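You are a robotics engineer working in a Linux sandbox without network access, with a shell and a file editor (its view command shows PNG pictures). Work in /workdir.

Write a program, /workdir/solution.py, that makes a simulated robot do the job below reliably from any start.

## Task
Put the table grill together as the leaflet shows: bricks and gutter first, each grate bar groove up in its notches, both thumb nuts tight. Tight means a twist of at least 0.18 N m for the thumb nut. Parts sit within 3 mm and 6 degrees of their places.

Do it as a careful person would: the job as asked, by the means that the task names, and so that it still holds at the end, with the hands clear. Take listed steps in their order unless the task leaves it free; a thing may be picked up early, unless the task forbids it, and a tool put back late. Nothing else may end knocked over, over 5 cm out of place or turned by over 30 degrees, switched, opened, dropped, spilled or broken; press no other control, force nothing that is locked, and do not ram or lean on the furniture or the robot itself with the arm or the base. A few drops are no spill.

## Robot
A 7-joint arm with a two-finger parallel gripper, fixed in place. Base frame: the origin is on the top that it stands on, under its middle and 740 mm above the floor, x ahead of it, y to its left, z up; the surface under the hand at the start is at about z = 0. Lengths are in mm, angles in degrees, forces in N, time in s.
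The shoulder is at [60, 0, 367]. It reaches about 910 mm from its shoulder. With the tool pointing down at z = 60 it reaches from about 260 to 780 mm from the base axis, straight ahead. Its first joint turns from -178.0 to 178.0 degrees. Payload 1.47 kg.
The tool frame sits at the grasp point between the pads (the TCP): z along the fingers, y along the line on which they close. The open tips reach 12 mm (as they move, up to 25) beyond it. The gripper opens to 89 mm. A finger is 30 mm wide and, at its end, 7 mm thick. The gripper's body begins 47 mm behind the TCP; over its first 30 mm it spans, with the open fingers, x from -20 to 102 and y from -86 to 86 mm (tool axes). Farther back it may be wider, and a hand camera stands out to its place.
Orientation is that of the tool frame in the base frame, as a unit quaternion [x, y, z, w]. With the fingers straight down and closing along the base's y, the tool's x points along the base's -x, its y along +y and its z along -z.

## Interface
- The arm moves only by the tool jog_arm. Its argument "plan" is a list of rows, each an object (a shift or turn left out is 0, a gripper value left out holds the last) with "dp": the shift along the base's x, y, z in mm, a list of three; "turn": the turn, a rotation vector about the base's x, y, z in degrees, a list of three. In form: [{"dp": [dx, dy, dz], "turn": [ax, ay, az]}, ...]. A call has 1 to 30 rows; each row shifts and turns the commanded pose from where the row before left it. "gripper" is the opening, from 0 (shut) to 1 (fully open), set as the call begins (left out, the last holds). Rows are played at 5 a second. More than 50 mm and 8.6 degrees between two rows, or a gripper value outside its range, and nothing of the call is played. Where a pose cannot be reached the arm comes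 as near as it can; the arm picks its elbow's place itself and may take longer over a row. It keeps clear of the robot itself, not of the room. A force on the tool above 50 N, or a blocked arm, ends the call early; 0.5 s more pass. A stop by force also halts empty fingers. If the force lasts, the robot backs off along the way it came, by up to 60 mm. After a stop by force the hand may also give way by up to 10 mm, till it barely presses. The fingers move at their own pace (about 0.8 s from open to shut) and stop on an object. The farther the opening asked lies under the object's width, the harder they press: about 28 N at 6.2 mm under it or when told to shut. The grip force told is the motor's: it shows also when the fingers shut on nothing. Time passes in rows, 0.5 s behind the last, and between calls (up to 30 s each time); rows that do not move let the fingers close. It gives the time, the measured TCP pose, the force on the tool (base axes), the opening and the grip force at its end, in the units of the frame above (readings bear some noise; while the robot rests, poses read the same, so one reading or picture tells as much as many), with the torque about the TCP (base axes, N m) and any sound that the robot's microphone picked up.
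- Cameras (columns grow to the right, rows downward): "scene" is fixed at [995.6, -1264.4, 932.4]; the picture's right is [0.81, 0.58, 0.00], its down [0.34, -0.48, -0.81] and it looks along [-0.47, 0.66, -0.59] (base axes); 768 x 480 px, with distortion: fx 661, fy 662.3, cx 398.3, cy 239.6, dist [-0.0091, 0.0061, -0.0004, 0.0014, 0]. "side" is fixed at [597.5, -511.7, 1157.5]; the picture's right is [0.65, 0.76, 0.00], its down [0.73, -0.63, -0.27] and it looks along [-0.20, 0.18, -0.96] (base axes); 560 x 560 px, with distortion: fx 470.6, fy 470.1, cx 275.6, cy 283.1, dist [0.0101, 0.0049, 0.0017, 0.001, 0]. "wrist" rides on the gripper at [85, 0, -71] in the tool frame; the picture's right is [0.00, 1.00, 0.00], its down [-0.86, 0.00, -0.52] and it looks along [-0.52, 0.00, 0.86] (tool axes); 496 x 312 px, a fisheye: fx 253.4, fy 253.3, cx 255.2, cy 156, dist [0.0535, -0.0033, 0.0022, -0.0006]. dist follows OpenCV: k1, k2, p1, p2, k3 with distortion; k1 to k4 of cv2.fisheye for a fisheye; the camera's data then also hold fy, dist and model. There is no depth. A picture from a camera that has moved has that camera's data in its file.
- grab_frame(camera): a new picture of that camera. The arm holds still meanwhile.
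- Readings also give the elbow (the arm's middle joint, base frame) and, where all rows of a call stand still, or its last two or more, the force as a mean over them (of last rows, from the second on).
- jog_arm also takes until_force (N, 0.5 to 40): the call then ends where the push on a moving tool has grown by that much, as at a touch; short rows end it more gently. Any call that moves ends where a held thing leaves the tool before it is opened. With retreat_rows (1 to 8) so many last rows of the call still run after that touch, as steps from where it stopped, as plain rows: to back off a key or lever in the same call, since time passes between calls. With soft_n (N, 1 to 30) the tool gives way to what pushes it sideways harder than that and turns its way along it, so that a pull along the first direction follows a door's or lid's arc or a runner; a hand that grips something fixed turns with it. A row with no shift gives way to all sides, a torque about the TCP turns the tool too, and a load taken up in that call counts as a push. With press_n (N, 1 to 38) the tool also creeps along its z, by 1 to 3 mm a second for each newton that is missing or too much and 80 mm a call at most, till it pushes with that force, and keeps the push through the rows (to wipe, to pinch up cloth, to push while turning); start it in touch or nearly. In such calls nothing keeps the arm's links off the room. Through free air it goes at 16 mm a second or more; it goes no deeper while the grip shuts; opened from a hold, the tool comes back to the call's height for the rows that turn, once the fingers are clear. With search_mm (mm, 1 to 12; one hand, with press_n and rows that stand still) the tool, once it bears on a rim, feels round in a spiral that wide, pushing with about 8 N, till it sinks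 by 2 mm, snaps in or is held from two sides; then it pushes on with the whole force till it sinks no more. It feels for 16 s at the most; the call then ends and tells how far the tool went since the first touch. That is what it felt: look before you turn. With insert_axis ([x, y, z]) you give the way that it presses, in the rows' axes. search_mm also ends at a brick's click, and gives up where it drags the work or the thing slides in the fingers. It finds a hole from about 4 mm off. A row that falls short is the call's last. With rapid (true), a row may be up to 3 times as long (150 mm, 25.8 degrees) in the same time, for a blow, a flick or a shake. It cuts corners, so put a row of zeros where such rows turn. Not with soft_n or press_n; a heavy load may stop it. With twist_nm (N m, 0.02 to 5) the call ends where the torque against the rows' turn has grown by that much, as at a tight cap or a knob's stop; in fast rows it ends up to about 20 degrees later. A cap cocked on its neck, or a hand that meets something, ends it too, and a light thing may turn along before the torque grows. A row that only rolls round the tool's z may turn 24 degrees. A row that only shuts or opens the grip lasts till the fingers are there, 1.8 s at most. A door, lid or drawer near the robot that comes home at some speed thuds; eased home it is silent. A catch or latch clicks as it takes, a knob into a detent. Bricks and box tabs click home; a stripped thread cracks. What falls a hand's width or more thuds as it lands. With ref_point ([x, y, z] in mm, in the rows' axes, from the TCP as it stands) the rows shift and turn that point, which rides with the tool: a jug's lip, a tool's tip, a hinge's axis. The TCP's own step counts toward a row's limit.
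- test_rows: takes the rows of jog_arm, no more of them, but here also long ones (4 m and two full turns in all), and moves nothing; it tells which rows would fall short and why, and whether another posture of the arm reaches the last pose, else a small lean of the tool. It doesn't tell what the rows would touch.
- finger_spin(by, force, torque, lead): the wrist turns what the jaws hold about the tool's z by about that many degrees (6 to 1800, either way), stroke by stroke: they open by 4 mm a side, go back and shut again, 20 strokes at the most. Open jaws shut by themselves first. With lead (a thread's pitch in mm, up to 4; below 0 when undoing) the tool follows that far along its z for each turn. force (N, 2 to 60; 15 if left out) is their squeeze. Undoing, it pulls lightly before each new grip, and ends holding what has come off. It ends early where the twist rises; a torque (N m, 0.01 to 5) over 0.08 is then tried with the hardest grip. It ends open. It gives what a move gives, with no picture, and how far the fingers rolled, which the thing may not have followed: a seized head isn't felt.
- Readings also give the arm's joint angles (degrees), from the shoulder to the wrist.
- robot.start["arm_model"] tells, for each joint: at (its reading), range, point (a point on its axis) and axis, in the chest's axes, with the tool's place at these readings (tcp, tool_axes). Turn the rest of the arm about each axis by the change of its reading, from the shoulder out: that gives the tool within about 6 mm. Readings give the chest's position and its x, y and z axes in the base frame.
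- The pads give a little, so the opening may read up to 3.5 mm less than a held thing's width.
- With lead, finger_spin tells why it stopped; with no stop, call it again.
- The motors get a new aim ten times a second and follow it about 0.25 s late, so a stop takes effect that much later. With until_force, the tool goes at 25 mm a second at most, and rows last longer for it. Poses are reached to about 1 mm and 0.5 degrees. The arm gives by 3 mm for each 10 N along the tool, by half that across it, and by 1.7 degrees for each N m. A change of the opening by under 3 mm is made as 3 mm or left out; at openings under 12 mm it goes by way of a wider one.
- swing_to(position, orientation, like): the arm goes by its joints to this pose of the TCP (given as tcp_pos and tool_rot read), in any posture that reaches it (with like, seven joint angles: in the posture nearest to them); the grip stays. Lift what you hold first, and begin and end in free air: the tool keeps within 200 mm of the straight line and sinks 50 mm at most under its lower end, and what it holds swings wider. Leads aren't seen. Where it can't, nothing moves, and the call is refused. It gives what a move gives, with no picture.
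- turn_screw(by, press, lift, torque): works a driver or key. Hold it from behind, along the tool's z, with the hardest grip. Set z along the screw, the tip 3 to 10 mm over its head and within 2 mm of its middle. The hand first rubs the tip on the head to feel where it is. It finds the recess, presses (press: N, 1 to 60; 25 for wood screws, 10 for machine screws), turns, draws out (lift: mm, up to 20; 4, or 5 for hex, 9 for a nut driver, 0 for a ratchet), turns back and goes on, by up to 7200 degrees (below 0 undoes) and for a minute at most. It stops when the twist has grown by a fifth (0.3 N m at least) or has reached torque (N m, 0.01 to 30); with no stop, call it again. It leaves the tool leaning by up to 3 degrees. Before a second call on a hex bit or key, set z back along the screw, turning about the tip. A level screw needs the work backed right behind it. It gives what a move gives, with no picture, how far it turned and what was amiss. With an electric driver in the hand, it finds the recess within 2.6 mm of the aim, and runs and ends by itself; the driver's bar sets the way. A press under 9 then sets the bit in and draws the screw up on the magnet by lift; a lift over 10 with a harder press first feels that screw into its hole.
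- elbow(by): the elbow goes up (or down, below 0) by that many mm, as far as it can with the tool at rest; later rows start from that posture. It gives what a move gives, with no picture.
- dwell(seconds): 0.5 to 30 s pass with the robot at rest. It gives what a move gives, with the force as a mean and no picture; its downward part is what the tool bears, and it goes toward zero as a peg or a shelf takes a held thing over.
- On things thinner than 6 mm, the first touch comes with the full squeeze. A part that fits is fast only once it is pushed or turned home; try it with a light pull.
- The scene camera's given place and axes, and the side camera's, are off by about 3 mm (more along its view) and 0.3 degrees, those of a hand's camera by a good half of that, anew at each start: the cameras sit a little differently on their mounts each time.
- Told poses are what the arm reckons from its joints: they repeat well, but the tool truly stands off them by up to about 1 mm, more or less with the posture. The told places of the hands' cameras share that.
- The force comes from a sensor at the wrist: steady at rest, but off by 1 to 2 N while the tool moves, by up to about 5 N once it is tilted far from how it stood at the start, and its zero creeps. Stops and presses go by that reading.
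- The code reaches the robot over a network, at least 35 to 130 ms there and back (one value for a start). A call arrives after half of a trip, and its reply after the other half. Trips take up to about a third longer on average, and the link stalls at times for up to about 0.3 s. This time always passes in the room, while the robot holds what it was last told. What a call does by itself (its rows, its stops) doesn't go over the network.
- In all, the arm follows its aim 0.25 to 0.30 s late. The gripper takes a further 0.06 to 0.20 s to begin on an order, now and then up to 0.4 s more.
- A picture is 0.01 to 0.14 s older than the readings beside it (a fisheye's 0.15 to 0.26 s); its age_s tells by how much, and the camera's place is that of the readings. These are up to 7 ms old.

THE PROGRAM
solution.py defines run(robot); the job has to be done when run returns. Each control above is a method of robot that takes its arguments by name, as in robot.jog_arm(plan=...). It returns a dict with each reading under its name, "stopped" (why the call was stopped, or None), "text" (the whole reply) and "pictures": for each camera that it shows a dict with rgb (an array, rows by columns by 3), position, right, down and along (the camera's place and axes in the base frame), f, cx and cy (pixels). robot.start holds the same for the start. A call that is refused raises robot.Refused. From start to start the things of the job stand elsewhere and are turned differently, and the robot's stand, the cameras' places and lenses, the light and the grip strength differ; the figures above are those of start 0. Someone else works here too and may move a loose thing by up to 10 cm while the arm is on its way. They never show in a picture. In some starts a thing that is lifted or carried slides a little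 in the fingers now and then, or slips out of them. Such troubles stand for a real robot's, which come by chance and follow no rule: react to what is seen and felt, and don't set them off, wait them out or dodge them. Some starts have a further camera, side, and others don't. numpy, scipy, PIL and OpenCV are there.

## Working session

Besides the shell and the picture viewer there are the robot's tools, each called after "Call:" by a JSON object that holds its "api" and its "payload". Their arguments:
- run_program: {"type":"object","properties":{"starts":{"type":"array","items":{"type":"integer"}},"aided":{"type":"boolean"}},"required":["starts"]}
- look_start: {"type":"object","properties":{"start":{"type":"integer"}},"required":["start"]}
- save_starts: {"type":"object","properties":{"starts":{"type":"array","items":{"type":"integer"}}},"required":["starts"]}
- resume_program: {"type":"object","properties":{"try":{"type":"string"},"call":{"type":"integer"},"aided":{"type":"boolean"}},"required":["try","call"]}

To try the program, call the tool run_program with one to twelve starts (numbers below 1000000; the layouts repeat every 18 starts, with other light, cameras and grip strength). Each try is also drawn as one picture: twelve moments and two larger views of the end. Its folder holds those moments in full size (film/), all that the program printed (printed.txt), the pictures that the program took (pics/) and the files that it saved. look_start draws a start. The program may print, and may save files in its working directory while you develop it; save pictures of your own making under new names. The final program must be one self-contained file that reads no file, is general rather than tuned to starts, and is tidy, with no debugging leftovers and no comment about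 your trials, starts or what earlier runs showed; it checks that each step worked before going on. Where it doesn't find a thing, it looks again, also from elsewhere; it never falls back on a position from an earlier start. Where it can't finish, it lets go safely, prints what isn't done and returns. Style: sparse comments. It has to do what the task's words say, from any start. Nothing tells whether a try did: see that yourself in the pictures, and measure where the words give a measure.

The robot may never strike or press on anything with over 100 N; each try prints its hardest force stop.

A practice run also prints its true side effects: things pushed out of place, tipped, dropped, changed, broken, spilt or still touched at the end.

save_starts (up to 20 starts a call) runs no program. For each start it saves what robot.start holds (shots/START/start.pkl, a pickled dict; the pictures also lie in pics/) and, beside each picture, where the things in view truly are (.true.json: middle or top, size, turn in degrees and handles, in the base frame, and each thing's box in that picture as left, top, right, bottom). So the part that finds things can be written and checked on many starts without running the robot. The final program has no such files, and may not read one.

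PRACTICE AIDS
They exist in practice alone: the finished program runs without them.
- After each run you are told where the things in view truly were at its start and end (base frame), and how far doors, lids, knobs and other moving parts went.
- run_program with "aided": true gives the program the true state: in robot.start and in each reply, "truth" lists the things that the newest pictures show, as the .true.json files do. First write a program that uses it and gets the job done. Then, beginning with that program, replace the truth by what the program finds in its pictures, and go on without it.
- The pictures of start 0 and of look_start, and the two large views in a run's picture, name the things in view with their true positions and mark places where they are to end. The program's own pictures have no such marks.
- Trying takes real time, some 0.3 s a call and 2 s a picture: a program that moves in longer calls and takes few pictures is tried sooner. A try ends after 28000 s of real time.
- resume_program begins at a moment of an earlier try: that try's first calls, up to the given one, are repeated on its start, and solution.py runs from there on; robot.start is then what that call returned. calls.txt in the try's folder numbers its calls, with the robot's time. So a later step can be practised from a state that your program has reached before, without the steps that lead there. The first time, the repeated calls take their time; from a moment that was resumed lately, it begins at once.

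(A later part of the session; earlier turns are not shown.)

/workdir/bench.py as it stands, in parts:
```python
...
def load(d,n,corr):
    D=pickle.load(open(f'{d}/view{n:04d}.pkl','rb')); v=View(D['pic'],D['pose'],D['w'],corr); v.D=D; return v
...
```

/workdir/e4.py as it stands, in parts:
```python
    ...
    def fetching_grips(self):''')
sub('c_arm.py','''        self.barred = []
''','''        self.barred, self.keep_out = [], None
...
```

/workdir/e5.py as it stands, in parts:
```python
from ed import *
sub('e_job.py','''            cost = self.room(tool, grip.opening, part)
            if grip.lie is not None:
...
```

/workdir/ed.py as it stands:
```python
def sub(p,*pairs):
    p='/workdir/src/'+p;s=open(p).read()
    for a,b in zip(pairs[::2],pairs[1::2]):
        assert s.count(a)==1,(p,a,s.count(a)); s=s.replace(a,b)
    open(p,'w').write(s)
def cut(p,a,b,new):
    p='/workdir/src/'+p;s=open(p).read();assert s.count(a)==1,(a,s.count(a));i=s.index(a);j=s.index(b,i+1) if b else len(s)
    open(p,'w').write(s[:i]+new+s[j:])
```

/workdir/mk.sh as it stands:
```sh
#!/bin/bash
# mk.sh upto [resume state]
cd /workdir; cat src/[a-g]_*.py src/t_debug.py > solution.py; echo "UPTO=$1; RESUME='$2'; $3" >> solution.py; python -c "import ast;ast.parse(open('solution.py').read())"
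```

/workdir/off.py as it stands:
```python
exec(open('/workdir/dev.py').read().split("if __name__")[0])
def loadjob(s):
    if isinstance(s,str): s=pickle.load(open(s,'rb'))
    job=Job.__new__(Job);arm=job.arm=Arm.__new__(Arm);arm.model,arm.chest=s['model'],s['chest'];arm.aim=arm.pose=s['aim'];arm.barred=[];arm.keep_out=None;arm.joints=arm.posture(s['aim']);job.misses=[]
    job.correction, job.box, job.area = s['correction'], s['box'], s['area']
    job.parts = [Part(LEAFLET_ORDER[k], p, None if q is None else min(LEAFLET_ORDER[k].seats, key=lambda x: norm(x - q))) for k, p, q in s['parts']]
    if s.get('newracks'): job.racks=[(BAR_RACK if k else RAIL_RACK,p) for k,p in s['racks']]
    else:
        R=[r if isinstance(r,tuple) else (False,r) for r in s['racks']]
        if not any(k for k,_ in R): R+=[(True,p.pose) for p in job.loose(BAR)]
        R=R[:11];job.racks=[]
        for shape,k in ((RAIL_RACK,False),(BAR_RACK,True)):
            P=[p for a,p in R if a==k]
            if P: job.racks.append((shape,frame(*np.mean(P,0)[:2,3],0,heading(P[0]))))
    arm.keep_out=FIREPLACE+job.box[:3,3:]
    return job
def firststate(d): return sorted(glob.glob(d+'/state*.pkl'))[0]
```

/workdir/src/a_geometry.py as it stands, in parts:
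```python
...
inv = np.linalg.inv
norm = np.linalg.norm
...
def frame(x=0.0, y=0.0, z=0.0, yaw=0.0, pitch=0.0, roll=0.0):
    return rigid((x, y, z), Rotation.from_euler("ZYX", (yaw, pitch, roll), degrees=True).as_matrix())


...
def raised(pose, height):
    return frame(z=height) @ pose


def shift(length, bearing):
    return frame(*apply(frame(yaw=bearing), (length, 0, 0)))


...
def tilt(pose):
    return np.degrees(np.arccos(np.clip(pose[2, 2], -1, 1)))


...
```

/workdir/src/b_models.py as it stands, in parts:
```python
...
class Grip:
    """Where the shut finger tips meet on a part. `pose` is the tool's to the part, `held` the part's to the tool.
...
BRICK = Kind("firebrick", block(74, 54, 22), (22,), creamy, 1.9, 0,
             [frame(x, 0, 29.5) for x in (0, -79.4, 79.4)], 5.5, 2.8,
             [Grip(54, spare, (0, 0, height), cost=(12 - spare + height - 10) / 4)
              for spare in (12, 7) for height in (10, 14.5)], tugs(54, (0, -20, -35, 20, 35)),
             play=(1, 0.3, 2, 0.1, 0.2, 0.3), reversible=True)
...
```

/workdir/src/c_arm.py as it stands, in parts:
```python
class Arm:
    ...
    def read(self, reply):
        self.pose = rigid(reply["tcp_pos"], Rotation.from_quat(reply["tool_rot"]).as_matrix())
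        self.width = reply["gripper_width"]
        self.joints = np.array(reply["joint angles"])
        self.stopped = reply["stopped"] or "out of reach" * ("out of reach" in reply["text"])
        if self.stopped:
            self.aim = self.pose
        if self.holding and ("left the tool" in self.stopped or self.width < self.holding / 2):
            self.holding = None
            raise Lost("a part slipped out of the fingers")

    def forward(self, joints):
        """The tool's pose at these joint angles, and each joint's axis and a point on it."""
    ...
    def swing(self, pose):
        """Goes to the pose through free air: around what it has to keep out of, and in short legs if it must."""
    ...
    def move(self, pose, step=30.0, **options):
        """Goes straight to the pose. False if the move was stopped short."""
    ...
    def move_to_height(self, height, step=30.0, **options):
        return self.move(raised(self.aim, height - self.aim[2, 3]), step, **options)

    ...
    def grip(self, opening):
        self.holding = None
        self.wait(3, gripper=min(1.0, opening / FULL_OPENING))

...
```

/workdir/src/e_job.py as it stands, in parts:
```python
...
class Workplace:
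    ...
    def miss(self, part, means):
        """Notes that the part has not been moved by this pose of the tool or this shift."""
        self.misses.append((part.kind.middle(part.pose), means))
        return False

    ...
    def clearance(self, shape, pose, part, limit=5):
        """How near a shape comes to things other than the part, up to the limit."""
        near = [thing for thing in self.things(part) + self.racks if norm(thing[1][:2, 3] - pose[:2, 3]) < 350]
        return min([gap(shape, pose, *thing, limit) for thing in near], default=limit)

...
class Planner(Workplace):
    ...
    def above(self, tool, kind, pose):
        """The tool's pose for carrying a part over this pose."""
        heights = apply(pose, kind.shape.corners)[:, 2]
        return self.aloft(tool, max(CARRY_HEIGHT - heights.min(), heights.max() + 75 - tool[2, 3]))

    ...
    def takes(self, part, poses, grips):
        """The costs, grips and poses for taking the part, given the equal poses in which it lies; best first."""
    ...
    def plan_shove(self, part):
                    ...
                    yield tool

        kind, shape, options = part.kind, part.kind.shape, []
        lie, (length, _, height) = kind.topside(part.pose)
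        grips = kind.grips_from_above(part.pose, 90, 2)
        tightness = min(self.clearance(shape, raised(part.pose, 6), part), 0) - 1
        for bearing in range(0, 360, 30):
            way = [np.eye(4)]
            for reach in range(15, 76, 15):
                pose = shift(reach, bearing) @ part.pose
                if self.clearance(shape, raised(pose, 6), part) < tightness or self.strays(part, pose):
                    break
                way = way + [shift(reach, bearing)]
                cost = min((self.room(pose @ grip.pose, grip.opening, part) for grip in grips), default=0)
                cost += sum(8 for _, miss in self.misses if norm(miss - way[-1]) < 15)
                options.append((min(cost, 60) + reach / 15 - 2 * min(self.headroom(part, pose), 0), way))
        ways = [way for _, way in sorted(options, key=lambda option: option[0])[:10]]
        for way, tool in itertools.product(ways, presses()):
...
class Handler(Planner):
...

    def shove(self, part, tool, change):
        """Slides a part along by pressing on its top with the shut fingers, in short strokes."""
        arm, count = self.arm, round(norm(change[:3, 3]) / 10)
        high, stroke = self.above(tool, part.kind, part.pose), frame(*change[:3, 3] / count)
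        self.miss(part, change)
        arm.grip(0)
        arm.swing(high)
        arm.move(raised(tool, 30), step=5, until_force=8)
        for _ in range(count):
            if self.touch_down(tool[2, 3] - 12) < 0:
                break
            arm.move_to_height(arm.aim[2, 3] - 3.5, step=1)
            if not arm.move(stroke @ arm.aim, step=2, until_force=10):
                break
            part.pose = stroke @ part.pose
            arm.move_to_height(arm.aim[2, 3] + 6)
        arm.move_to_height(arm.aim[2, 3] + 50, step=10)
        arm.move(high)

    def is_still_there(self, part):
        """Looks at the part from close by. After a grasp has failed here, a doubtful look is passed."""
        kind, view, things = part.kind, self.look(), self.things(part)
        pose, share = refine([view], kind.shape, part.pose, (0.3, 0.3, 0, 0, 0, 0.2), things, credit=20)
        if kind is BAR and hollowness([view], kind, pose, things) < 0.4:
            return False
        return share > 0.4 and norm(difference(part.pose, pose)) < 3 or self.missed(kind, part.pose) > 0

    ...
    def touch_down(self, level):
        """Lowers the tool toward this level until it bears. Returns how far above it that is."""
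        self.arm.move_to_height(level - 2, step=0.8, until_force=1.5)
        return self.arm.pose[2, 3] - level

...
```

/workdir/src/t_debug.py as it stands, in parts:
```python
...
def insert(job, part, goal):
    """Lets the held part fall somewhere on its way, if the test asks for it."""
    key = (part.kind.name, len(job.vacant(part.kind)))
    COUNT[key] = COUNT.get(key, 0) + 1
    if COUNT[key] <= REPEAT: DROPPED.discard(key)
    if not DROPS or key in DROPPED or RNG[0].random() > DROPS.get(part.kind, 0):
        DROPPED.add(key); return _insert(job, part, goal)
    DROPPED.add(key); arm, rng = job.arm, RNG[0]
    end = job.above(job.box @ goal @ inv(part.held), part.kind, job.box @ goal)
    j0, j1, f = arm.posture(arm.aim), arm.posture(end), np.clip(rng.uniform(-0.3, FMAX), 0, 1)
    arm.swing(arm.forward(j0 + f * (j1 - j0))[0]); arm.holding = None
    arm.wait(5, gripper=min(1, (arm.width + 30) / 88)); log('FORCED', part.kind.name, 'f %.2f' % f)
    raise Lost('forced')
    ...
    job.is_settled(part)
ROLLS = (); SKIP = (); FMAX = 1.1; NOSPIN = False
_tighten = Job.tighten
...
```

Call:
{"api": "resume_program", "payload": {"try": "050_start95", "call": 62}}

```text
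start 95: the program ran to its end; ended at 319 s after 100 calls; force stops 0; side effects: none; picture: runs/051_start95/film.png
truly, at the start (base frame, mm): grill firebox middle [310.0, -313.0, 58.0], turned 85.0 degrees; firebrick middle [537.0, -467.0, 11.0], turned 169.0 degrees; firebrick middle [492.0, -375.0, 11.0], turned -177.0 degrees; firebrick middle [536.0, -303.0, 11.0], turned 178.0 degrees; fat gutter middle [302.0, 105.0, 11.0], turned -173.0 degrees; notched rail middle [311.0, -62.0, 20.0], turned -174.0 degrees; notched rail middle [306.0, -17.0, 20.0], turned -174.0 degrees; wind shield middle [301.0, 28.0, 50.0], turned -174.0 degrees; grate bar middle [474.0, -645.0, 18.0], turned 176.0 degrees; grate bar middle [438.0, -643.0, 18.0], turned 176.0 degrees; grate bar middle [402.0, -640.0, 18.0], turned 176.0 degrees; grate bar middle [366.0, -638.0, 18.0], turned 176.0 degrees; grate bar middle [330.0, -636.0, 18.0], turned 176.0 degrees; grate bar middle [294.0, -633.0, 18.0], turned 176.0 degrees; grate bar middle [258.0, -631.0, 18.0], turned 176.0 degrees; grate bar middle [222.0, -629.0, 18.0], turned 176.0 degrees
truly, at the end (base frame, mm): grill firebox middle [310.0, -313.0, 58.0], turned 85.0 degrees; firebrick middle [290.0, -311.0, 40.0], turned 85.0 degrees; firebrick middle [302.0, -393.0, 45.0], turned -95.0 degrees; firebrick middle [536.0, -303.0, 11.0], turned 178.0 degrees; fat gutter middle [302.0, 105.0, 11.0], turned -173.0 degrees; notched rail middle [311.0, -62.0, 20.0], turned -174.0 degrees; notched rail middle [306.0, -17.0, 20.0], turned -174.0 degrees; wind shield middle [301.0, 28.0, 50.0], turned -174.0 degrees; grate bar middle [474.0, -645.0, 18.0], turned 176.0 degrees; grate bar middle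 [438.0, -643.0, 18.0], turned 176.0 degrees; grate bar middle [402.0, -640.0, 18.0], turned 176.0 degrees; grate bar middle [366.0, -638.0, 18.0], turned 176.0 degrees; grate bar middle [330.0, -636.0, 18.0], turned 176.0 degrees; grate bar middle [294.0, -633.0, 18.0], turned 176.0 degrees; grate bar middle [258.0, -631.0, 18.0], turned 176.0 degrees; grate bar middle [222.0, -629.0, 18.0], turned 176.0 degrees
start [-79.1 -48.6  46. ] tilt 3 h 171
(20, 0, 0, -90) [-80.4 -50.8  42.4] tilt 9 h -3
(15, 0, 0, 90) [-79.1 -44.8  43.5] tilt 10 h 1
(25, 0, 0, 90) [-79.5 -34.7  44.7] tilt 13 h -1
(15, 25, 0, 90) [-79.4 -23.6  45.3] tilt 13 h 0
(15, 0, 18, 90) [-79.5 -19.7  44.5] tilt 12 h 0
```

```bash
cd /workdir; grep "press_n\|until_force': 1.5" runs/051_start95/log.txt | cut -c1-250
```

```text
    #76 t=153.0 jog_arm 23 {'until_force': 1.5} p=[331.8, -394.8, 81.9] w=0.0/22.3 F=[0.4, -0.1, -0.3] M=[0.01, 0.04, 0.01] stopped in row 11: the force on the tool changed by as much as was ask
    #77 t=154.6 jog_arm 5 {'press_n': 20, 'insert_axis': [0, 0, -1]} p=[335.7, -397.6, 78.8] w=0.0/22.8 F=[-7.0, 3.7, 17.1] M=[0.2, 0.17, 0.05] 
    #78 t=156.2 jog_arm 5 {'press_n': 20, 'insert_axis': [0, 0, -1]} p=[340.7, -399.4, 78.3] w=0.0/23.0 F=[-7.4, 2.1, 18.2] M=[0.25, 0.3, 0.08] 
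    #79 t=157.8 jog_arm 5 {'press_n': 20, 'insert_axis': [0, 0, -1]} p=[347.1, -400.3, 77.2] w=0.0/23.1 F=[-7.4, 1.6, 18.1] M=[0.19, 0.24, 0.1] 
    #94 t=190.2 jog_arm 23 {'until_force': 1.5} p=[333.4, -396.6, 79.1] w=0.0/22.8 F=[0.5, 0.1, 0.4] M=[-0.02, 0.06, 0.01] stopped in row 9: the force on the tool changed by as much as was aske
    #95 t=191.7 jog_arm 5 {'press_n': 15, 'insert_axis': [0, 0, -1]} p=[333.2, -396.6, 79.0] w=0.0/22.8 F=[4.4, 3.2, 11.8] M=[0.22, -0.04, -0.09] 
    #96 t=193.3 jog_arm 5 {'press_n': 15, 'insert_axis': [0, 0, -1]} p=[331.3, -396.4, 79.5] w=0.0/23.0 F=[9.6, 3.7, 13.0] M=[0.23, -0.11, -0.09] 
    #97 t=194.9 jog_arm 5 {'press_n': 15, 'insert_axis': [0, 0, -1]} p=[326.7, -395.7, 80.3] w=0.0/22.4 F=[10.6, 4.8, 16.5] M=[0.27, -0.18, -0.09] 
    #112 t=225.5 jog_arm 23 {'until_force': 1.5} p=[327.3, -394.5, 80.0] w=0.0/23.0 F=[0.1, -0.3, 0.6] M=[0.09, 0.03, 0.02] stopped in row 11: the force on the tool changed by as much as was ask
    #113 t=227.1 jog_arm 5 {'press_n': 25, 'insert_axis': [0, 0, -1]} p=[327.4, -394.7, 79.8] w=0.0/22.6 F=[1.1, 7.2, 23.1] M=[0.3, 0.09, -0.11] 
    #114 t=228.7 jog_arm 5 {'press_n': 25, 'insert_axis': [0, 0, -1]} p=[327.1, -394.6, 79.8] w=0.0/22.8 F=[9.1, 6.2, 23.2] M=[0.31, -0.14, -0.22] 
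    #115 t=230.3 jog_arm 5 {'press_n': 25, 'insert_axis': [0, 0, -1]} p=[325.3, -394.6, 80.2] w=0.0/22.2 F=[13.7, 7.7, 26.4] M=[0.4, -0.28, -0.17] 
    #130 t=262.6 jog_arm 23 {'until_force': 1.5} p=[317.9, -395.8, 85.5] w=0.0/23.0 F=[0.3, -0.4, 0.2] M=[0.02, 0.0, 0.0] stopped in row 9: the force on the tool changed by as much as was aske
    #131 t=264.2 jog_arm 5 {'press_n': 15, 'insert_axis': [0, 0, -1]} p=[315.3, -395.3, 85.6] w=0.0/22.7 F=[1.6, 3.7, 14.7] M=[0.12, 0.04, -0.02] 
    #132 t=265.8 jog_arm 5 {'press_n': 15, 'insert_axis': [0, 0, -1]} p=[311.1, -395.1, 85.3] w=0.0/22.7 F=[4.1, 2.5, 13.6] M=[0.16, -0.14, -0.02] 
    #133 t=267.4 jog_arm 5 {'press_n': 15, 'insert_axis': [0, 0, -1]} p=[299.8, -394.1, 84.2] w=0.0/22.6 F=[-2.3, 2.9, 12.7] M=[0.2, 0.01, 0.03] 
    #148 t=301.1 jog_arm 23 {'until_force': 1.5} p=[288.4, -391.1, 77.7] w=0.0/22.8 F=[0.1, 0.1, 0.0] M=[-0.02, 0.0, 0.01] stopped in row 14: the force on the tool changed by as much as was ask
    #149 t=302.7 jog_arm 5 {'press_n': 15, 'insert_axis': [0, 0, -1]} p=[286.3, -391.8, 77.1] w=0.0/23.2 F=[3.4, 3.1, 12.7] M=[0.03, -0.21, 0.03] 
    #150 t=304.3 jog_arm 5 {'press_n': 15, 'insert_axis': [0, 0, -1]} p=[282.2, -392.2, 76.5] w=0.0/22.7 F=[4.3, 3.0, 14.5] M=[0.12, -0.18, -0.01] 
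    #151 t=305.9 jog_arm 5 {'press_n': 15, 'insert_axis': [0, 0, -1]} p=[271.8, -391.4, 76.0] w=0.0/23.0 F=[-1.8, 2.7, 13.7] M=[0.12, 0.02, 0.05] 
```

```bash
cd /workdir; cat > bg.py <<'E'
import os
os.environ['OMP_NUM_THREADS']=os.environ['OPENBLAS_NUM_THREADS']='1'
exec(open('/workdir/off.py').read())
job=loadjob('runs/050_start95/state0062.pkl');part=job.parts[pickle.load(open('runs/050_start95/state0062.pkl','rb'))['fallen']]
def grips(opts):
    out=[]
    for lie,(length,width,height) in BRICK.lies:
        if tilt(lie)>1: continue
        for share,(pitch,roll),(depth,spare) in itertools.product((0,-.15,.15,-.3,.3),((0,0),(20,0),(40,0),(0,-20),(0,20)),opts):
            z=max(height-depth,1.2)+15.5*np.sin(np.radians(pitch))
            out.append(Grip(width,spare+abs(roll)*depth/30,(share*length,0,z),0,pitch,roll,0,lie))
    return out
A=grips(((14,16),(14,10),(9,10)));B=grips(((6.5,6),))
def cell(a):
    u,v,yaw=a
    pose=job.box@frame(u,v,35,yaw)
    if job.clearance(BRICK.shape,raised(pose,1),part)<-0.5: return ' '
    part.pose=pose
    ok=lambda G:any(c<20 for c,_,_ in job.takes(part,[pose],G))
    return '.' if ok(A) else 'b' if ok(B) else 'X'
from multiprocessing import Pool
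with Pool(2) as p:
  for yaw in (0,15,90):
    print(yaw)
    for v in range(54,-55,-9): print('%4d'%v,''.join(p.map(cell,[(u,v,yaw) for u in (-96,-88,-79,-70,-60,-50,0,50,60,70,79,88,96)])))
E
time python bg.py
```

```text
0
  54 XXX.......XXX
  45 XXX       XXX
  36 ...       ...
  27 ...       ...
  18  ..       .. 
   9  ..       .. 
   0  ..       .. 
  -9  ..       .. 
 -18  ..       .. 
 -27 ...       ...
 -36 ...       ...
 -45 XXX       XXX
 -54 XXX.......XXX
15
  54              
  45   b      bb  
  36           .  
  27           .  
  18           .  
   9              
   0              
  -9              
 -18   .          
 -27   .          
 -36   .          
 -45   b.      b  
 -54              
90
  54              
  45              
  36 XX..     ..XX
  27 ....     ....
  18 bbbb     bbbb
   9 ....     ....
   0 ....     ....
  -9 ....     ....
 -18 ....     ....
 -27 XX..     ..XX
 -36 XX..     ..XX
 -45              
 -54              
real	1m54.033s
user	3m20.744s
sys	0m0.191s
```

```bash
cd /workdir; cat > e.py <<'E'
from ed import *
cut('e_job.py','    def shove(self, part, tool, change):','    def is_still_there(self, part):','''    def shove(self, part, tool, change):
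        """Slides a part along by pressing on its top with the shut fingers."""
        arm, count = self.arm, round(norm(change[:3, 3]) / 8)
        high, stroke = self.above(tool, part.kind, part.pose), frame(*change[:3, 3] / count)
        self.miss(part, change)
        arm.grip(0)
        arm.swing(high)
        arm.move(raised(tool, 30), step=5, until_force=8)
        lowest = tool[2, 3] - 12
        if self.touch_down(lowest) > 0:
            for _ in range(count):
                moved = arm.move(stroke @ arm.aim, step=1.5, press_n=15, insert_axis=[0, 0, -1])
                if not moved or arm.pose[2, 3] < lowest or norm(arm.force[:2]) > 16:
                    break
                part.pose = stroke @ part.pose
        arm.move_to_height(arm.aim[2, 3] + 50, step=10)
        arm.aim = arm.pose
        arm.move(high)

''')
sub('c_arm.py','''        self.width = reply["gripper_width"]
''','''        self.width, self.force = reply["gripper_width"], reply["ft_force"]
''')
sub('e_job.py','for reach in range(15, 76, 15):\n                pose = shift(reach, bearing) @ part.pose','for reach in range(15, 76, 15):\n                pose = shift(reach, bearing) @ part.pose')
E
python e.py; ./mk.sh 1 /workdir/runs/050_start95/state0062.pkl ''
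```

```text
(no output)
```

Call:
{"api": "resume_program", "payload": {"try": "050_start95", "call": 62}}

```text
start 95: the program ran to its end; ended at 415 s after 181 calls; force stops 0; side effects: tg brick2 on the floor; picture: runs/052_start95/film.png
truly, at the start (base frame, mm): grill firebox middle [310.0, -313.0, 58.0], turned 85.0 degrees; firebrick middle [537.0, -467.0, 11.0], turned 169.0 degrees; firebrick middle [492.0, -375.0, 11.0], turned -177.0 degrees; firebrick middle [536.0, -303.0, 11.0], turned 178.0 degrees; fat gutter middle [302.0, 105.0, 11.0], turned -173.0 degrees; notched rail middle [311.0, -62.0, 20.0], turned -174.0 degrees; notched rail middle [306.0, -17.0, 20.0], turned -174.0 degrees; wind shield middle [301.0, 28.0, 50.0], turned -174.0 degrees; grate bar middle [474.0, -645.0, 18.0], turned 176.0 degrees; grate bar middle [438.0, -643.0, 18.0], turned 176.0 degrees; grate bar middle [402.0, -640.0, 18.0], turned 176.0 degrees; grate bar middle [366.0, -638.0, 18.0], turned 176.0 degrees; grate bar middle [330.0, -636.0, 18.0], turned 176.0 degrees; grate bar middle [294.0, -633.0, 18.0], turned 176.0 degrees; grate bar middle [258.0, -631.0, 18.0], turned 176.0 degrees; grate bar middle [222.0, -629.0, 18.0], turned 176.0 degrees
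truly, at the end (base frame, mm): grill firebox middle [310.0, -313.0, 58.0], turned 85.0 degrees; firebrick middle [290.0, -312.0, 40.0], turned 85.0 degrees; firebrick middle [214.0, -757.0, -729.0], turned 81.0 degrees; firebrick middle [283.0, -389.0, 40.0], turned -95.0 degrees; fat gutter middle [302.0, 105.0, 11.0], turned -173.0 degrees; notched rail middle [311.0, -62.0, 20.0], turned -174.0 degrees; notched rail middle [306.0, -17.0, 20.0], turned -174.0 degrees; wind shield middle [301.0, 28.0, 50.0], turned -174.0 degrees; grate bar middle [474.0, -645.0, 18.0], turned 176.0 degrees; grate bar middle [438.0, -643.0, 18.0], turned 176.0 degrees; grate bar middle [402.0, -640.0, 18.0], turned 176.0 degrees; grate bar middle [366.0, -638.0, 18.0], turned 176.0 degrees; grate bar middle [330.0, -636.0, 18.0], turned 176.0 degrees; grate bar middle [294.0, -633.0, 18.0], turned 176.0 degrees; grate bar middle [258.0, -631.0, 18.0], turned 176.0 degrees; grate bar middle [222.0, -629.0, 18.0], turned 176.0 degrees
n install
    raise Trouble(f"no {kind.name} was found")
<run_path>.Trouble: no firebrick was found

[1, 1, 2, 8, 1, 2, 2]
```

```bash
cd /workdir; python dr.py 052; grep -v "settle\|discover\|LOOK" runs/052_start95/log.txt | cut -c1-215 | grep -v "jog_arm 2 {} " | head -75
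```

```text
052_start95
  ok  62:firebrick s*7 <slip> s*5
failed, ok [0, 1]
FELL 62 firebrick from [ 283. -392.  156.]
    #63 t=110.0 jog_arm 3 {'gripper': 0.13513513513513514} p=[283.4, -389.6, 191.9] w=54.0/27.8 F=[0.7, -0.2, -2.1] M=[0.04, 0.08, 0.01] 
    #64 t=111.8 swing_to 0 {} p=[392.8, -457.8, 232.4] w=54.0/28.0 F=[0.4, -0.3, -2.2] M=[0.07, 0.05, 0.02] J=[ -60   37    2   80   11   80 -147] 
    #67 t=119.9 swing_to 0 {} p=[204.1, -457.2, 256.6] w=54.0/28.0 F=[0.3, -0.5, -1.7] M=[0.09, 0.03, 0.0] J=[-68   7  -5 121   1  53 172] 
    #70 t=128.2 swing_to 0 {} p=[278.4, -446.6, 232.0] w=54.0/28.2 F=[0.3, 0.0, -1.6] M=[-0.01, 0.02, 0.02] J=[ -70   25    2   99    8   75 -156] 
SIGHT firebrick False [66, 69, 72] [ 283.3 -391.6  167.3] h 85 tilt 0 y_z -0.00 true None
    #73 t=134.6 jog_arm 3 {'gripper': 0.13513513513513514} p=[278.2, -446.8, 232.2] w=54.0/27.4 F=[0.2, -0.1, -1.7] M=[0.01, 0.01, 0.01] 
    #74 t=137.4 swing_to 0 {} p=[522.5, -457.9, 232.5] w=54.0/27.7 F=[-0.1, -0.4, -1.8] M=[0.06, -0.02, 0.0] J=[ -51   62    3   37   12   95 -135] 
    #77 t=141.3 swing_to 0 {} p=[294.4, -437.1, 232.8] w=54.0/27.3 F=[0.6, -0.1, -1.7] M=[0.01, 0.08, 0.04] J=[ -65   24   -1  100   10   74 -155] 
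    #80 t=144.3 swing_to 0 {} p=[407.1, -447.7, 233.5] w=54.0/28.0 F=[0.3, -0.2, -2.0] M=[0.03, 0.03, 0.02] J=[ -58   37    2   80   11   80 -145] 
SIGHT firebrick False [76, 79, 82] [ 413.3 -391.6  167.3] h 85 tilt 0 y_z -0.00 true None
    #83 t=151.5 jog_arm 3 {'gripper': 0.13513513513513514} p=[408.1, -446.9, 232.5] w=54.0/27.8 F=[0.5, -0.2, -1.9] M=[0.02, 0.05, 0.03] 
    #84 t=153.4 swing_to 0 {} p=[457.6, -345.1, 232.5] w=54.0/27.8 F=[-0.4, 0.0, -1.8] M=[0.0, -0.06, -0.01] J=[ -48   26    1   97   15   71 -138] 
    #87 t=156.7 swing_to 0 {} p=[229.6, -324.0, 233.1] w=54.0/27.1 F=[0.3, 0.1, -1.5] M=[-0.03, 0.03, 0.01] J=[ -59    1   -8  130   10   67 -158] 
    #90 t=159.6 swing_to 0 {} p=[343.2, -334.3, 232.4] w=54.0/27.7 F=[0.1, -0.2, -1.7] M=[0.02, -0.01, 0.01] J=[ -53   12   -3  116   14   68 -148] 
SIGHT firebrick False [86, 89, 92] [ 348.3 -279.   167.3] h 85 tilt 0 y_z -0.00 true None
    #93 t=166.2 jog_arm 3 {'gripper': 0.13513513513513514} p=[343.2, -334.3, 232.9] w=54.0/27.5 F=[0.1, 0.1, -1.3] M=[-0.04, 0.01, 0.02] 
    #94 t=167.0 swing_to 0 {} p=[327.8, -344.6, 232.9] w=54.0/27.2 F=[0.2, 0.4, -2.3] M=[-0.04, 0.04, 0.01] J=[ -54   12   -4  116   14   68 -150] 
    #97 t=169.1 swing_to 0 {} p=[212.5, -334.7, 233.0] w=54.0/27.3 F=[0.2, -0.3, -1.5] M=[0.03, 0.04, 0.01] J=[ -60    2  -11  129    9   67 -160] 
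    #100 t=171.6 swing_to 0 {} p=[403.3, -351.3, 232.9] w=54.0/27.9 F=[0.4, -0.4, -2.0] M=[0.06, 0.05, 0.02] J=[ -49   21   -2  105   15   70 -144] 
SIGHT firebrick False [96, 99, 102] [ 218.3 -279.   167.3] h 85 tilt 0 y_z -0.00 true None
    #103 t=179.7 jog_arm 3 {'gripper': 0.13513513513513514} p=[402.6, -351.6, 232.6] w=54.0/27.9 F=[0.2, -0.1, -2.2] M=[0.04, 0.02, 0.01] 
    #104 t=180.8 swing_to 0 {} p=[262.3, -457.4, 232.8] w=54.0/27.5 F=[0.2, 0.6, -2.0] M=[-0.07, 0.04, 0.01] J=[ -70   25    0   98    9   75 -158] 
    #107 t=189.1 swing_to 0 {} p=[176.6, -441.6, 232.8] w=54.0/28.1 F=[0.4, 0.1, -2.1] M=[0.02, 0.06, 0.03] J=[-73  19  -2 107  -2  74 172] 
    #110 t=197.2 swing_to 0 {} p=[337.4, -464.5, 232.6] w=54.0/27.6 F=[0.1, -0.1, -2.1] M=[0.03, 0.01, 0.01] J=[ -64   32    0   86   11   78 -152] 
SIGHT firebrick False [106, 109, 112] [ 153.3 -391.6  167.3] h 85 tilt 0 y_z -0.00 true None
    #113 t=203.7 jog_arm 3 {'gripper': 0.13513513513513514} p=[337.5, -464.2, 232.2] w=54.0/27.5 F=[0.0, -0.3, -2.1] M=[0.06, -0.01, 0.01] 
    #114 t=205.4 swing_to 0 {} p=[327.6, -569.5, 232.0] w=54.0/28.1 F=[0.2, -0.3, -2.0] M=[0.05, 0.03, 0.02] J=[ -68   60    0   39    9   99 -153] 
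    #117 t=207.8 swing_to 0 {} p=[213.1, -559.6, 232.9] w=54.0/27.4 F=[0.3, 0.0, -1.9] M=[0.01, 0.04, 0.01] J=[ -78   44    0   68    6   88 -163] 
    #120 t=214.1 swing_to 0 {} p=[412.7, -466.0, 232.6] w=54.0/27.8 F=[-0.2, 0.1, -1.8] M=[0.0, -0.04, 0.02] J=[-46  20  -3 113 -22  36  63] 
SIGHT firebrick False [116, 119, 122] [ 218.3 -504.1  167.3] h 85 tilt 0 y_z -0.00 true None
    #123 t=224.2 jog_arm 3 {'gripper': 0.13513513513513514} p=[412.7, -465.9, 232.8] w=54.0/27.7 F=[0.2, 0.0, -1.7] M=[0.02, 0.03, 0.0] 
    #124 t=225.2 swing_to 0 {} p=[467.5, -460.0, 232.4] w=54.0/27.8 F=[0.1, -0.1, -1.6] M=[0.02, 0.0, 0.02] J=[-44  25   0 104 -24  41  67] 
    #127 t=227.9 swing_to 0 {} p=[238.2, -437.8, 232.1] w=54.0/27.7 F=[0.2, 0.1, -1.7] M=[0.01, 0.02, 0.0] J=[-57   0  -9 140 -24  24  49] 
    #130 t=230.8 swing_to 0 {} p=[352.2, -449.1, 233.2] w=54.0/27.3 F=[0.3, -0.2, -1.6] M=[0.05, 0.03, 0.01] J=[-49  11  -5 125 -24  31  61] 
SIGHT firebrick False [126, 129, 132] [ 348.3 -504.1  167.3] h 85 tilt 0 y_z -0.00 true None
    #133 t=242.2 jog_arm 3 {'gripper': 0.13513513513513514} p=[353.1, -448.3, 232.7] w=54.0/28.1 F=[0.2, -0.1, -1.8] M=[0.03, 0.03, 0.0] 
    #134 t=243.8 swing_to 0 {} p=[568.3, -413.2, 240.9] w=11.5/0.0 F=[2.1, 3.2, -1.2] M=[-0.31, 0.19, -0.06] J=[-33  34  -2  88 -21  51  73] the held thing left the tool; the commanded pose is now the measured o hea
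    #135 t=245.4 swing_to 0 {} p=[433.7, -325.9, 232.3] w=12.0/0.1 F=[0.2, 0.1, -0.5] M=[-0.02, 0.03, 0.0] J=[-31   6  -6 130 -28  36  80]  heard=thud
    #138 t=247.8 swing_to 0 {} p=[548.5, -335.9, 232.6] w=12.0/0.0 F=[-0.2, 0.1, 0.1] M=[-0.01, -0.02, 0.01] J=[-29  24  -1 105 -26  46  83] 
    #141 t=250.5 swing_to 0 {} p=[358.9, -319.5, 232.1] w=12.0/0.0 F=[0.2, 0.0, 0.2] M=[0.01, 0.02, 0.01] J=[-35  -4  -8 143 -32  33  78] 
SIGHT firebrick False [137, 140, 143] [ 543.3 -391.6  167.3] h 85 tilt 0 y_z -0.00 true None
    #144 t=257.1 jog_arm 3 {'gripper': 0.13513513513513514} p=[359.3, -319.5, 232.1] w=12.0/0.0 F=[0.5, 0.4, 0.0] M=[-0.05, 0.06, -0.01] 
    #145 t=258.4 swing_to 0 {} p=[533.3, -119.6, 232.4] w=12.0/0.1 F=[0.1, -0.1, 0.0] M=[0.03, -0.01, 0.0] J=[-15  11   9 122 -28  51 107] 
    #148 t=261.0 swing_to 0 {} p=[346.7, -86.9, 256.3] w=12.0/0.1 F=[0.1, 0.0, -0.1] M=[0.0, 0.02, 0.0] J=[-18 -29   2 156   0  53 108] 
    #151 t=263.4 swing_to 0 {} p=[445.8, -121.0, 232.5] w=12.0/0.1 F=[0.4, -0.3, -0.1] M=[0.05, 0.06, -0.02] J=[-14   2   6 131 -21  58 129] 
SIGHT firebrick False [147, 150, 153] [ 413.3 -166.4  167.3] h 85 tilt 0 y_z -0.00 true None
    #154 t=270.2 jog_arm 3 {'gripper': 0.13513513513513514} p=[445.4, -120.9, 232.8] w=12.0/0.2 F=[-0.1, -0.4, -0.3] M=[0.04, -0.03, 0.01] J=[-14   2   6 132 -21  58 129] 
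    #155 t=276.8 swing_to 0 {} p=[276.3, -195.4, 219.5] w=12.0/0.1 F=[0.2, -0.1, 0.0] M=[0.03, 0.02, 0.01] J=[ -44    8   -6  129   10   83 -170] 
    #158 t=285.2 swing_to 0 {} p=[168.0, -272.5, 221.1] w=12.0/0.1 F=[0.4, -0.2, -0.2] M=[0.05, 0.06, 0.01] J=[-50   2  -9 134 -13  77 164] 
    #161 t=293.0 swing_to 0 {} p=[337.5, -238.7, 232.5] w=12.0/0.0 F=[-0.1, -0.1, 0.0] M=[0.01, -0.01, 0.01] J=[ -42   -1   -7  134   16   62 -143] 
SIGHT firebrick False [157, 160, 163] [ 153.3 -166.4  167.3] h 85 tilt 0 y_z -0.00 true None
    #164 t=301.7 jog_arm 3 {'gripper': 0.13513513513513514} p=[337.5, -238.7, 232.4] w=12.0/0.1 F=[0.1, 0.0, -0.2] M=[0.01, 0.0, 0.02] 
    #165 t=305.1 swing_to 0 {} p=[231.7, -550.4, 257.6] w=12.0/0.0 F=[-0.1, -0.1, -0.3] M=[0.03, -0.02, 0.01] J=[-70  24  -3  97   1  59  -8] 
    #168 t=308.4 swing_to 0 {} p=[185.8, -571.0, 233.2] w=12.0/0.0 F=[0.3, -0.4, -0.7] M=[0.04, 0.04, -0.01] J=[-70  20  -4 111 -24  38  69] 
    #171 t=310.8 swing_to 0 {} p=[348.3, -578.2, 232.4] w=12.0/0.0 F=[0.1, -0.2, -0.3] M=[0.02, 0.01, 0.01] J=[-62  29   1  99 -19  37  47] 
SIGHT firebrick False [167, 170, 173] [ 153.3 -616.7  167.3] h 85 tilt 0 y_z -0.00 true None
    #174 t=321.5 jog_arm 3 {'gripper': 0.13513513513513514} p=[347.3, -578.8, 233.5] w=12.0/0.1 F=[-0.1, 0.2, -0.8] M=[-0.07, -0.01, 0.02] 
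    #175 t=323.1 swing_to 0 {} p=[532.5, -571.3, 232.3] w=12.0/0.0 F=[0.0, 0.3, -0.2] M=[-0.03, 0.0, 0.01] J=[-46  52   0  59 -18  56  57] 
    #178 t=325.9 swing_to 0 {} p=[303.6, -551.5, 233.2] w=12.0/0.1 F=[0.5, -0.2, 0.1] M=[0.04, 0.07, -0.01] J=[-60  21  -4 112 -18  31  45] 
    #181 t=328.2 swing_to 0 {} p=[418.0, -561.5, 232.3] w=12.0/0.1 F=[0.4, 0.4, -0.8] M=[-0.08, 0.05, 0.0] J=[-54  33  -1  92 -20  41  54] 
SIGHT firebrick False [177, 180, 183] [ 413.3 -616.7  167.3] h 85 tilt 0 y_z -0.00 true None
  plan firebrick grip 1 take psi -2 give psi 85
    #184 t=337.6 jog_arm 3 {'gripper': 0.7432432432432433} p=[418.4, -561.5, 232.7] w=65.5/0.1 F=[0.3, -0.3, -0.1] M=[0.05, 0.03, -0.01] 
    #185 t=340.0 swing_to 0 {} p=[536.7, -302.4, 192.0] w=66.1/0.1 F=[-0.1, -0.1, 0.2] M=[0.03, -0.04, 0.0] J=[-32  27   0 104   0  49 -31] 
  search firebrick [1.89]
  refine firebrick share 0.98 change [-0.27 -0.12 -0.    0.   -0.   -0.29] at [ 535.88 -302.75   -0.  ] -1.93
    #188 t=346.9 jog_arm 26 {'until_force': 8} p=[536.7, -302.7, 66.9] w=66.1/0.1 F=[0.3, -0.3, -0.1] M=[0.05, 0.02, 0.01] 
  refine firebrick share 0.93 change [-0.56 -0.1  -0.    0.   -0.    0.01] at [ 535.31 -302.82   -0.  ] -1.92
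  THERE firebrick True
    #191 t=350.7 jog_arm 10 {'until_force': 5} p=[536.6, -302.5, 37.0] w=66.1/0.1 F=[0.0, 0.1, -0.2] M=[0.0, -0.01, 0.02] 
    #192 t=352.3 jog_arm 3 {'gripper': 0.0} p=[536.6, -302.6, 37.2] w=54.0/27.6 F=[0.2, -0.4, -0.2] M=[0.09, 0.04, 0.01] 
    #193 t=353.5 jog_arm 3 {} p=[535.6, -303.0, 60.6] w=54.0/27.9 F=[0.0, -0.2, -1.8] M=[0.04, -0.02, 0.01] 
    #194 t=355.3 jog_arm 5 {} p=[514.5, -302.6, 192.4] w=54.0/27.4 F=[0.1, 0.2, -1.8] M=[-0.03, 0.02, 0.01] 
  HELD True
```

View /workdir/runs/052_start95/film.png

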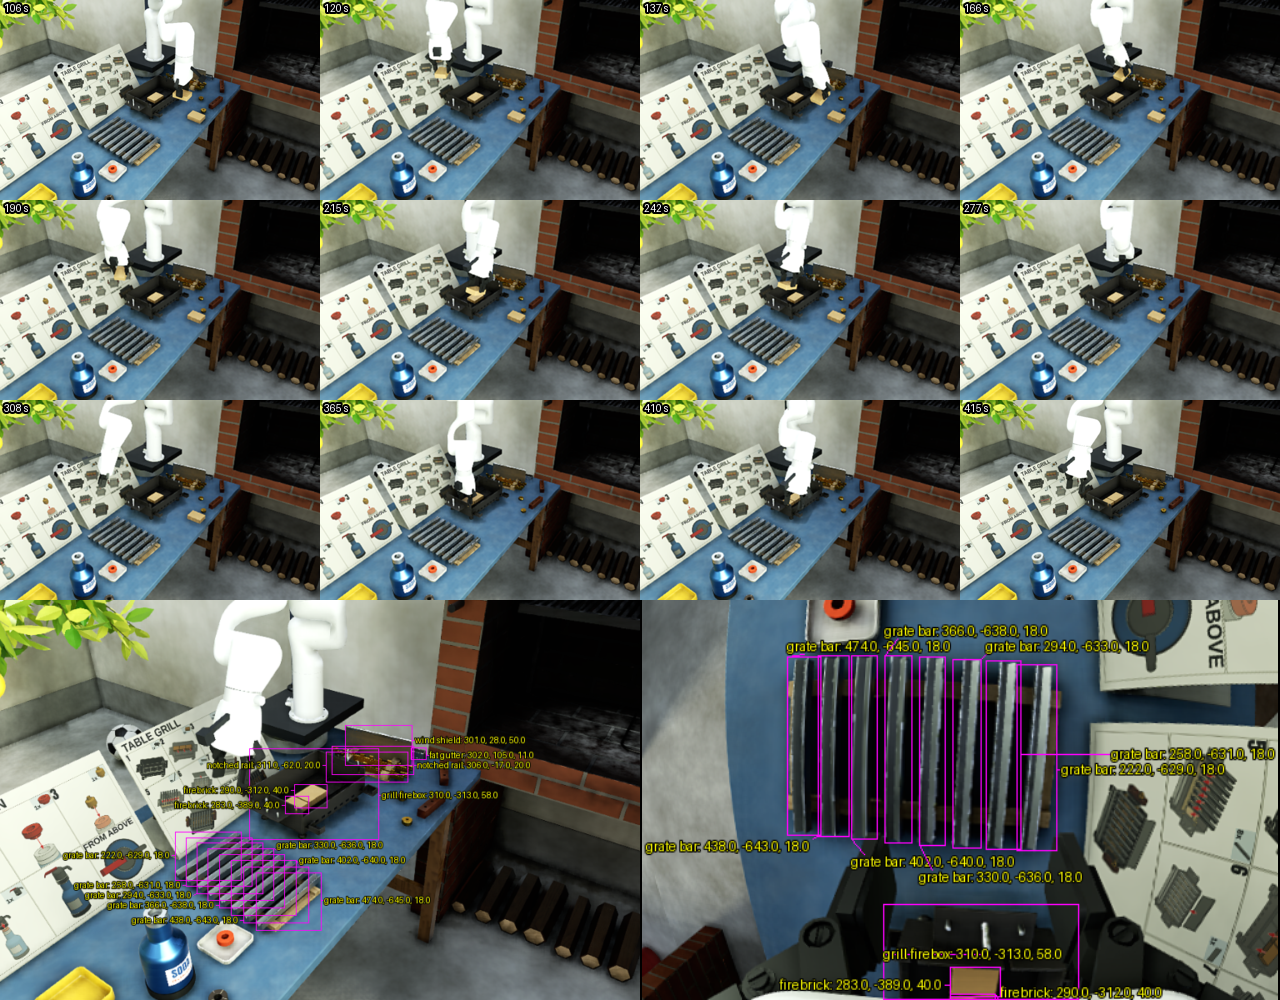

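```bash
cd /workdir; cat > e.py <<'E'
from ed import *
sub('t_debug.py','''    arm.swing(arm.forward(j0 + f * (j1 - j0))[0]); arm.holding = None
''','''    if SPOT:
        at = job.box @ SPOT(rng, goal); arm.swing(job.above(at @ inv(part.held), part.kind, at)); arm.move(at @ inv(part.held), until_force=5, step=5)
    else: arm.swing(arm.forward(j0 + f * (j1 - j0))[0])
    arm.holding = None
''','ROLLS = (); ','SPOT = None; ROLLS = (); ')
E
python e.py; ./mk.sh 1 '' 'DROPS={BRICK:1}; SPOT=lambda r, g: frame(r.normal(0,5), r.choice((-1,-1,1))*r.uniform(38,52), 78) @ g @ frame(yaw=r.normal(0,5))'
```

```text
(no output)
```

Call:
{"api": "run_program", "payload": {"starts": [95,90,92,94]}}

```text
start 95: the program ran to its end; ended at 1110 s after 591 calls; force stops 1, the hardest at 50 N; side effects: none; picture: runs/053_start95/film.png
truly, at the start (base frame, mm): grill firebox middle [310.0, -313.0, 58.0], turned 85.0 degrees; firebrick middle [537.0, -467.0, 11.0], turned 169.0 degrees; firebrick middle [492.0, -375.0, 11.0], turned -177.0 degrees; firebrick middle [536.0, -303.0, 11.0], turned 178.0 degrees; fat gutter middle [302.0, 105.0, 11.0], turned -173.0 degrees; notched rail middle [311.0, -62.0, 20.0], turned -174.0 degrees; notched rail middle [306.0, -17.0, 20.0], turned -174.0 degrees; wind shield middle [301.0, 28.0, 50.0], turned -174.0 degrees; grate bar middle [474.0, -645.0, 18.0], turned 176.0 degrees; grate bar middle [438.0, -643.0, 18.0], turned 176.0 degrees; grate bar middle [402.0, -640.0, 18.0], turned 176.0 degrees; grate bar middle [366.0, -638.0, 18.0], turned 176.0 degrees; grate bar middle [330.0, -636.0, 18.0], turned 176.0 degrees; grate bar middle [294.0, -633.0, 18.0], turned 176.0 degrees; grate bar middle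 [258.0, -631.0, 18.0], turned 176.0 degrees; grate bar middle [222.0, -629.0, 18.0], turned 176.0 degrees
truly, at the end (base frame, mm): grill firebox middle [310.0, -313.0, 58.0], turned 85.0 degrees; firebrick middle [290.0, -310.0, 40.0], turned -95.0 degrees; firebrick middle [283.0, -389.0, 40.0], turned 85.0 degrees; firebrick middle [297.0, -233.0, 40.0], turned -95.0 degrees; fat gutter middle [302.0, 105.0, 11.0], turned -173.0 degrees; notched rail middle [311.0, -62.0, 20.0], turned -174.0 degrees; notched rail middle [306.0, -17.0, 20.0], turned -174.0 degrees; wind shield middle [301.0, 28.0, 50.0], turned -174.0 degrees; grate bar middle [474.0, -645.0, 18.0], turned 176.0 degrees; grate bar middle [438.0, -643.0, 18.0], turned 176.0 degrees; grate bar middle [402.0, -640.0, 18.0], turned 176.0 degrees; grate bar middle [366.0, -638.0, 18.0], turned 176.0 degrees; grate bar middle [330.0, -636.0, 18.0], turned 176.0 degrees; grate bar middle [294.0, -633.0, 18.0], turned 176.0 degrees; grate bar middle [258.0, -631.0, 18.0], turned 176.0 degrees; grate bar middle [222.0, -629.0, 18.0], turned 176.0 degrees
[0, 1, 2, 8, 1, 2, 2]

start 90: the program ran to its end; ended at 691 s after 353 calls; force stops 2, the hardest at 50 N; side effects: none; picture: runs/053_start90/film.png
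truly, at the start (base frame, mm): grill firebox middle [273.0, -298.0, 58.0], turned 85.0 degrees; firebrick middle [457.0, -461.0, 11.0], turned -177.0 degrees; firebrick middle [488.0, -374.0, 11.0], turned 174.0 degrees; firebrick middle [483.0, -288.0, 11.0], turned -179.0 degrees; fat gutter middle [235.0, 107.0, 11.0], turned -177.0 degrees; notched rail middle [314.0, -58.0, 20.0], turned 176.0 degrees; notched rail middle [317.0, -13.0, 20.0], turned 176.0 degrees; wind shield middle [320.0, 32.0, 50.0], turned 176.0 degrees; grate bar middle [483.0, -606.0, 18.0], turned -175.0 degrees; grate bar middle [447.0, -610.0, 18.0], turned -175.0 degrees; grate bar middle [412.0, -613.0, 18.0], turned -175.0 degrees; grate bar middle [376.0, -616.0, 18.0], turned -175.0 degrees; grate bar middle [340.0, -620.0, 18.0], turned -175.0 degrees; grate bar middle [304.0, -623.0, 18.0], turned -175.0 degrees; grate bar middle [268.0, -626.0, 18.0], turned -175.0 degrees; grate bar middle [232.0, -630.0, 18.0], turned -175.0 degrees
truly, at the end (base frame, mm): grill firebox middle [273.0, -298.0, 58.0], turned 85.0 degrees; firebrick middle [254.0, -298.0, 40.0], turned 85.0 degrees; firebrick middle [245.0, -375.0, 40.0], turned -95.0 degrees; firebrick middle [260.0, -218.0, 40.0], turned 85.0 degrees; fat gutter middle [235.0, 107.0, 11.0], turned -177.0 degrees; notched rail middle [314.0, -58.0, 20.0], turned 176.0 degrees; notched rail middle [317.0, -13.0, 20.0], turned 176.0 degrees; wind shield middle [320.0, 32.0, 50.0], turned 176.0 degrees; grate bar middle [483.0, -606.0, 18.0], turned -175.0 degrees; grate bar middle [447.0, -610.0, 18.0], turned -175.0 degrees; grate bar middle [412.0, -613.0, 18.0], turned -175.0 degrees; grate bar middle [376.0, -616.0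, 18.0], turned -175.0 degrees; grate bar middle [340.0, -620.0, 18.0], turned -175.0 degrees; grate bar middle [304.0, -623.0, 18.0], turned -175.0 degrees; grate bar middle [268.0, -626.0, 18.0], turned -175.0 degrees; grate bar middle [232.0, -630.0, 18.0], turned -175.0 degrees
[0, 1, 2, 8, 1, 2, 2]

start 92: the program ran to its end; ended at 586 s after 297 calls; force stops 0; side effects: none; picture: runs/053_start92/film.png
truly, at the start (base frame, mm): grill firebox middle [256.0, -311.0, 58.0], turned 85.0 degrees; firebrick middle [479.0, -464.0, 11.0], turned -171.0 degrees; firebrick middle [471.0, -371.0, 11.0], turned 169.0 degrees; firebrick middle [463.0, -285.0, 11.0], turned 168.0 degrees; fat gutter middle [268.0, 108.0, 11.0], turned -174.0 degrees; notched rail middle [302.0, -72.0, 20.0], turned -174.0 degrees; notched rail middle [297.0, -27.0, 20.0], turned -174.0 degrees; wind shield middle [292.0, 18.0, 50.0], turned -174.0 degrees; grate bar middle [476.0, -646.0, 18.0], turned 176.0 degrees; grate bar middle [440.0, -644.0, 18.0], turned 176.0 degrees; grate bar middle [405.0, -641.0, 18.0], turned 176.0 degrees; grate bar middle [369.0, -639.0, 18.0], turned 176.0 degrees; grate bar middle [333.0, -636.0, 18.0], turned 176.0 degrees; grate bar middle [297.0, -634.0, 18.0], turned 176.0 degrees; grate bar middle [261.0, -631.0, 18.0], turned 176.0 degrees; grate bar middle [225.0, -629.0, 18.0], turned 176.0 degrees
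truly, at the end (base frame, mm): grill firebox middle [256.0, -311.0, 58.0], turned 85.0 degrees; firebrick middle [236.0, -309.0, 40.0], turned -95.0 degrees; firebrick middle [227.0, -387.0, 40.0], turned 84.0 degrees; firebrick middle [243.0, -230.0, 40.0], turned 84.0 degrees; fat gutter middle [268.0, 108.0, 11.0], turned -174.0 degrees; notched rail middle [302.0, -72.0, 20.0], turned -174.0 degrees; notched rail middle [297.0, -27.0, 20.0], turned -174.0 degrees; wind shield middle [292.0, 18.0, 50.0], turned -174.0 degrees; grate bar middle [476.0, -646.0, 18.0], turned 176.0 degrees; grate bar middle [440.0, -644.0, 18.0], turned 176.0 degrees; grate bar middle [405.0, -641.0, 18.0], turned 176.0 degrees; grate bar middle [369.0, -639.0, 18.0], turned 176.0 degrees; grate bar middle [333.0, -636.0, 18.0], turned 176.0 degrees; grate bar middle [297.0, -634.0, 18.0], turned 176.0 degrees; grate bar middle [261.0, -631.0, 18.0], turned 176.0 degrees; grate bar middle [225.0, -629.0, 18.0], turned 176.0 degrees
[0, 1, 2, 8, 1, 2, 2]

start 94: the program ran to its end; ended at 755 s after 376 calls; force stops 3, the hardest at 86 N; side effects: none; picture: runs/053_start94/film.png
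truly, at the start (base frame, mm): grill firebox middle [314.0, -294.0, 58.0], turned 95.0 degrees; firebrick middle [532.0, -466.0, 11.0], turned 178.0 degrees; firebrick middle [505.0, -376.0, 11.0], turned 168.0 degrees; firebrick middle [499.0, -281.0, 11.0], turned 175.0 degrees; fat gutter middle [338.0, 99.0, 11.0], turned -179.0 degrees; notched rail middle [362.0, -65.0, 20.0], turned -176.0 degrees; notched rail middle [359.0, -21.0, 20.0], turned -176.0 degrees; wind shield middle [356.0, 25.0, 50.0], turned -176.0 degrees; grate bar middle [520.0, -638.0, 18.0], turned 169.0 degrees; grate bar middle [485.0, -632.0, 18.0], turned 169.0 degrees; grate bar middle [449.0, -625.0, 18.0], turned 169.0 degrees; grate bar middle [414.0, -618.0, 18.0], turned 169.0 degrees; grate bar middle [379.0, -612.0, 18.0], turned 169.0 degrees; grate bar middle [343.0, -605.0, 18.0], turned 169.0 degrees; grate bar middle [308.0, -598.0, 18.0], turned 169.0 degrees; grate bar middle [272.0, -592.0, 18.0], turned 169.0 degrees
truly, at the end (base frame, mm): grill firebox middle [314.0, -294.0, 58.0], turned 95.0 degrees; firebrick middle [294.0, -296.0, 40.0], turned 94.0 degrees; firebrick middle [301.0, -374.0, 40.0], turned -85.0 degrees; firebrick middle [288.0, -218.0, 40.0], turned 95.0 degrees; fat gutter middle [338.0, 99.0, 11.0], turned -179.0 degrees; notched rail middle [362.0, -65.0, 20.0], turned -176.0 degrees; notched rail middle [359.0, -21.0, 20.0], turned -176.0 degrees; wind shield middle [356.0, 25.0, 50.0], turned -176.0 degrees; grate bar middle [520.0, -638.0, 18.0], turned 169.0 degrees; grate bar middle [485.0, -632.0, 18.0], turned 169.0 degrees; grate bar middle [449.0, -625.0, 18.0], turned 169.0 degrees; grate bar middle [414.0, -618.0, 18.0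], turned 169.0 degrees; grate bar middle [379.0, -612.0, 18.0], turned 169.0 degrees; grate bar middle [343.0, -605.0, 18.0], turned 169.0 degrees; grate bar middle [308.0, -598.0, 18.0], turned 169.0 degrees; grate bar middle [272.0, -592.0, 18.0], turned 169.0 degrees
[0, 1, 2, 8, 1, 2, 2]
```

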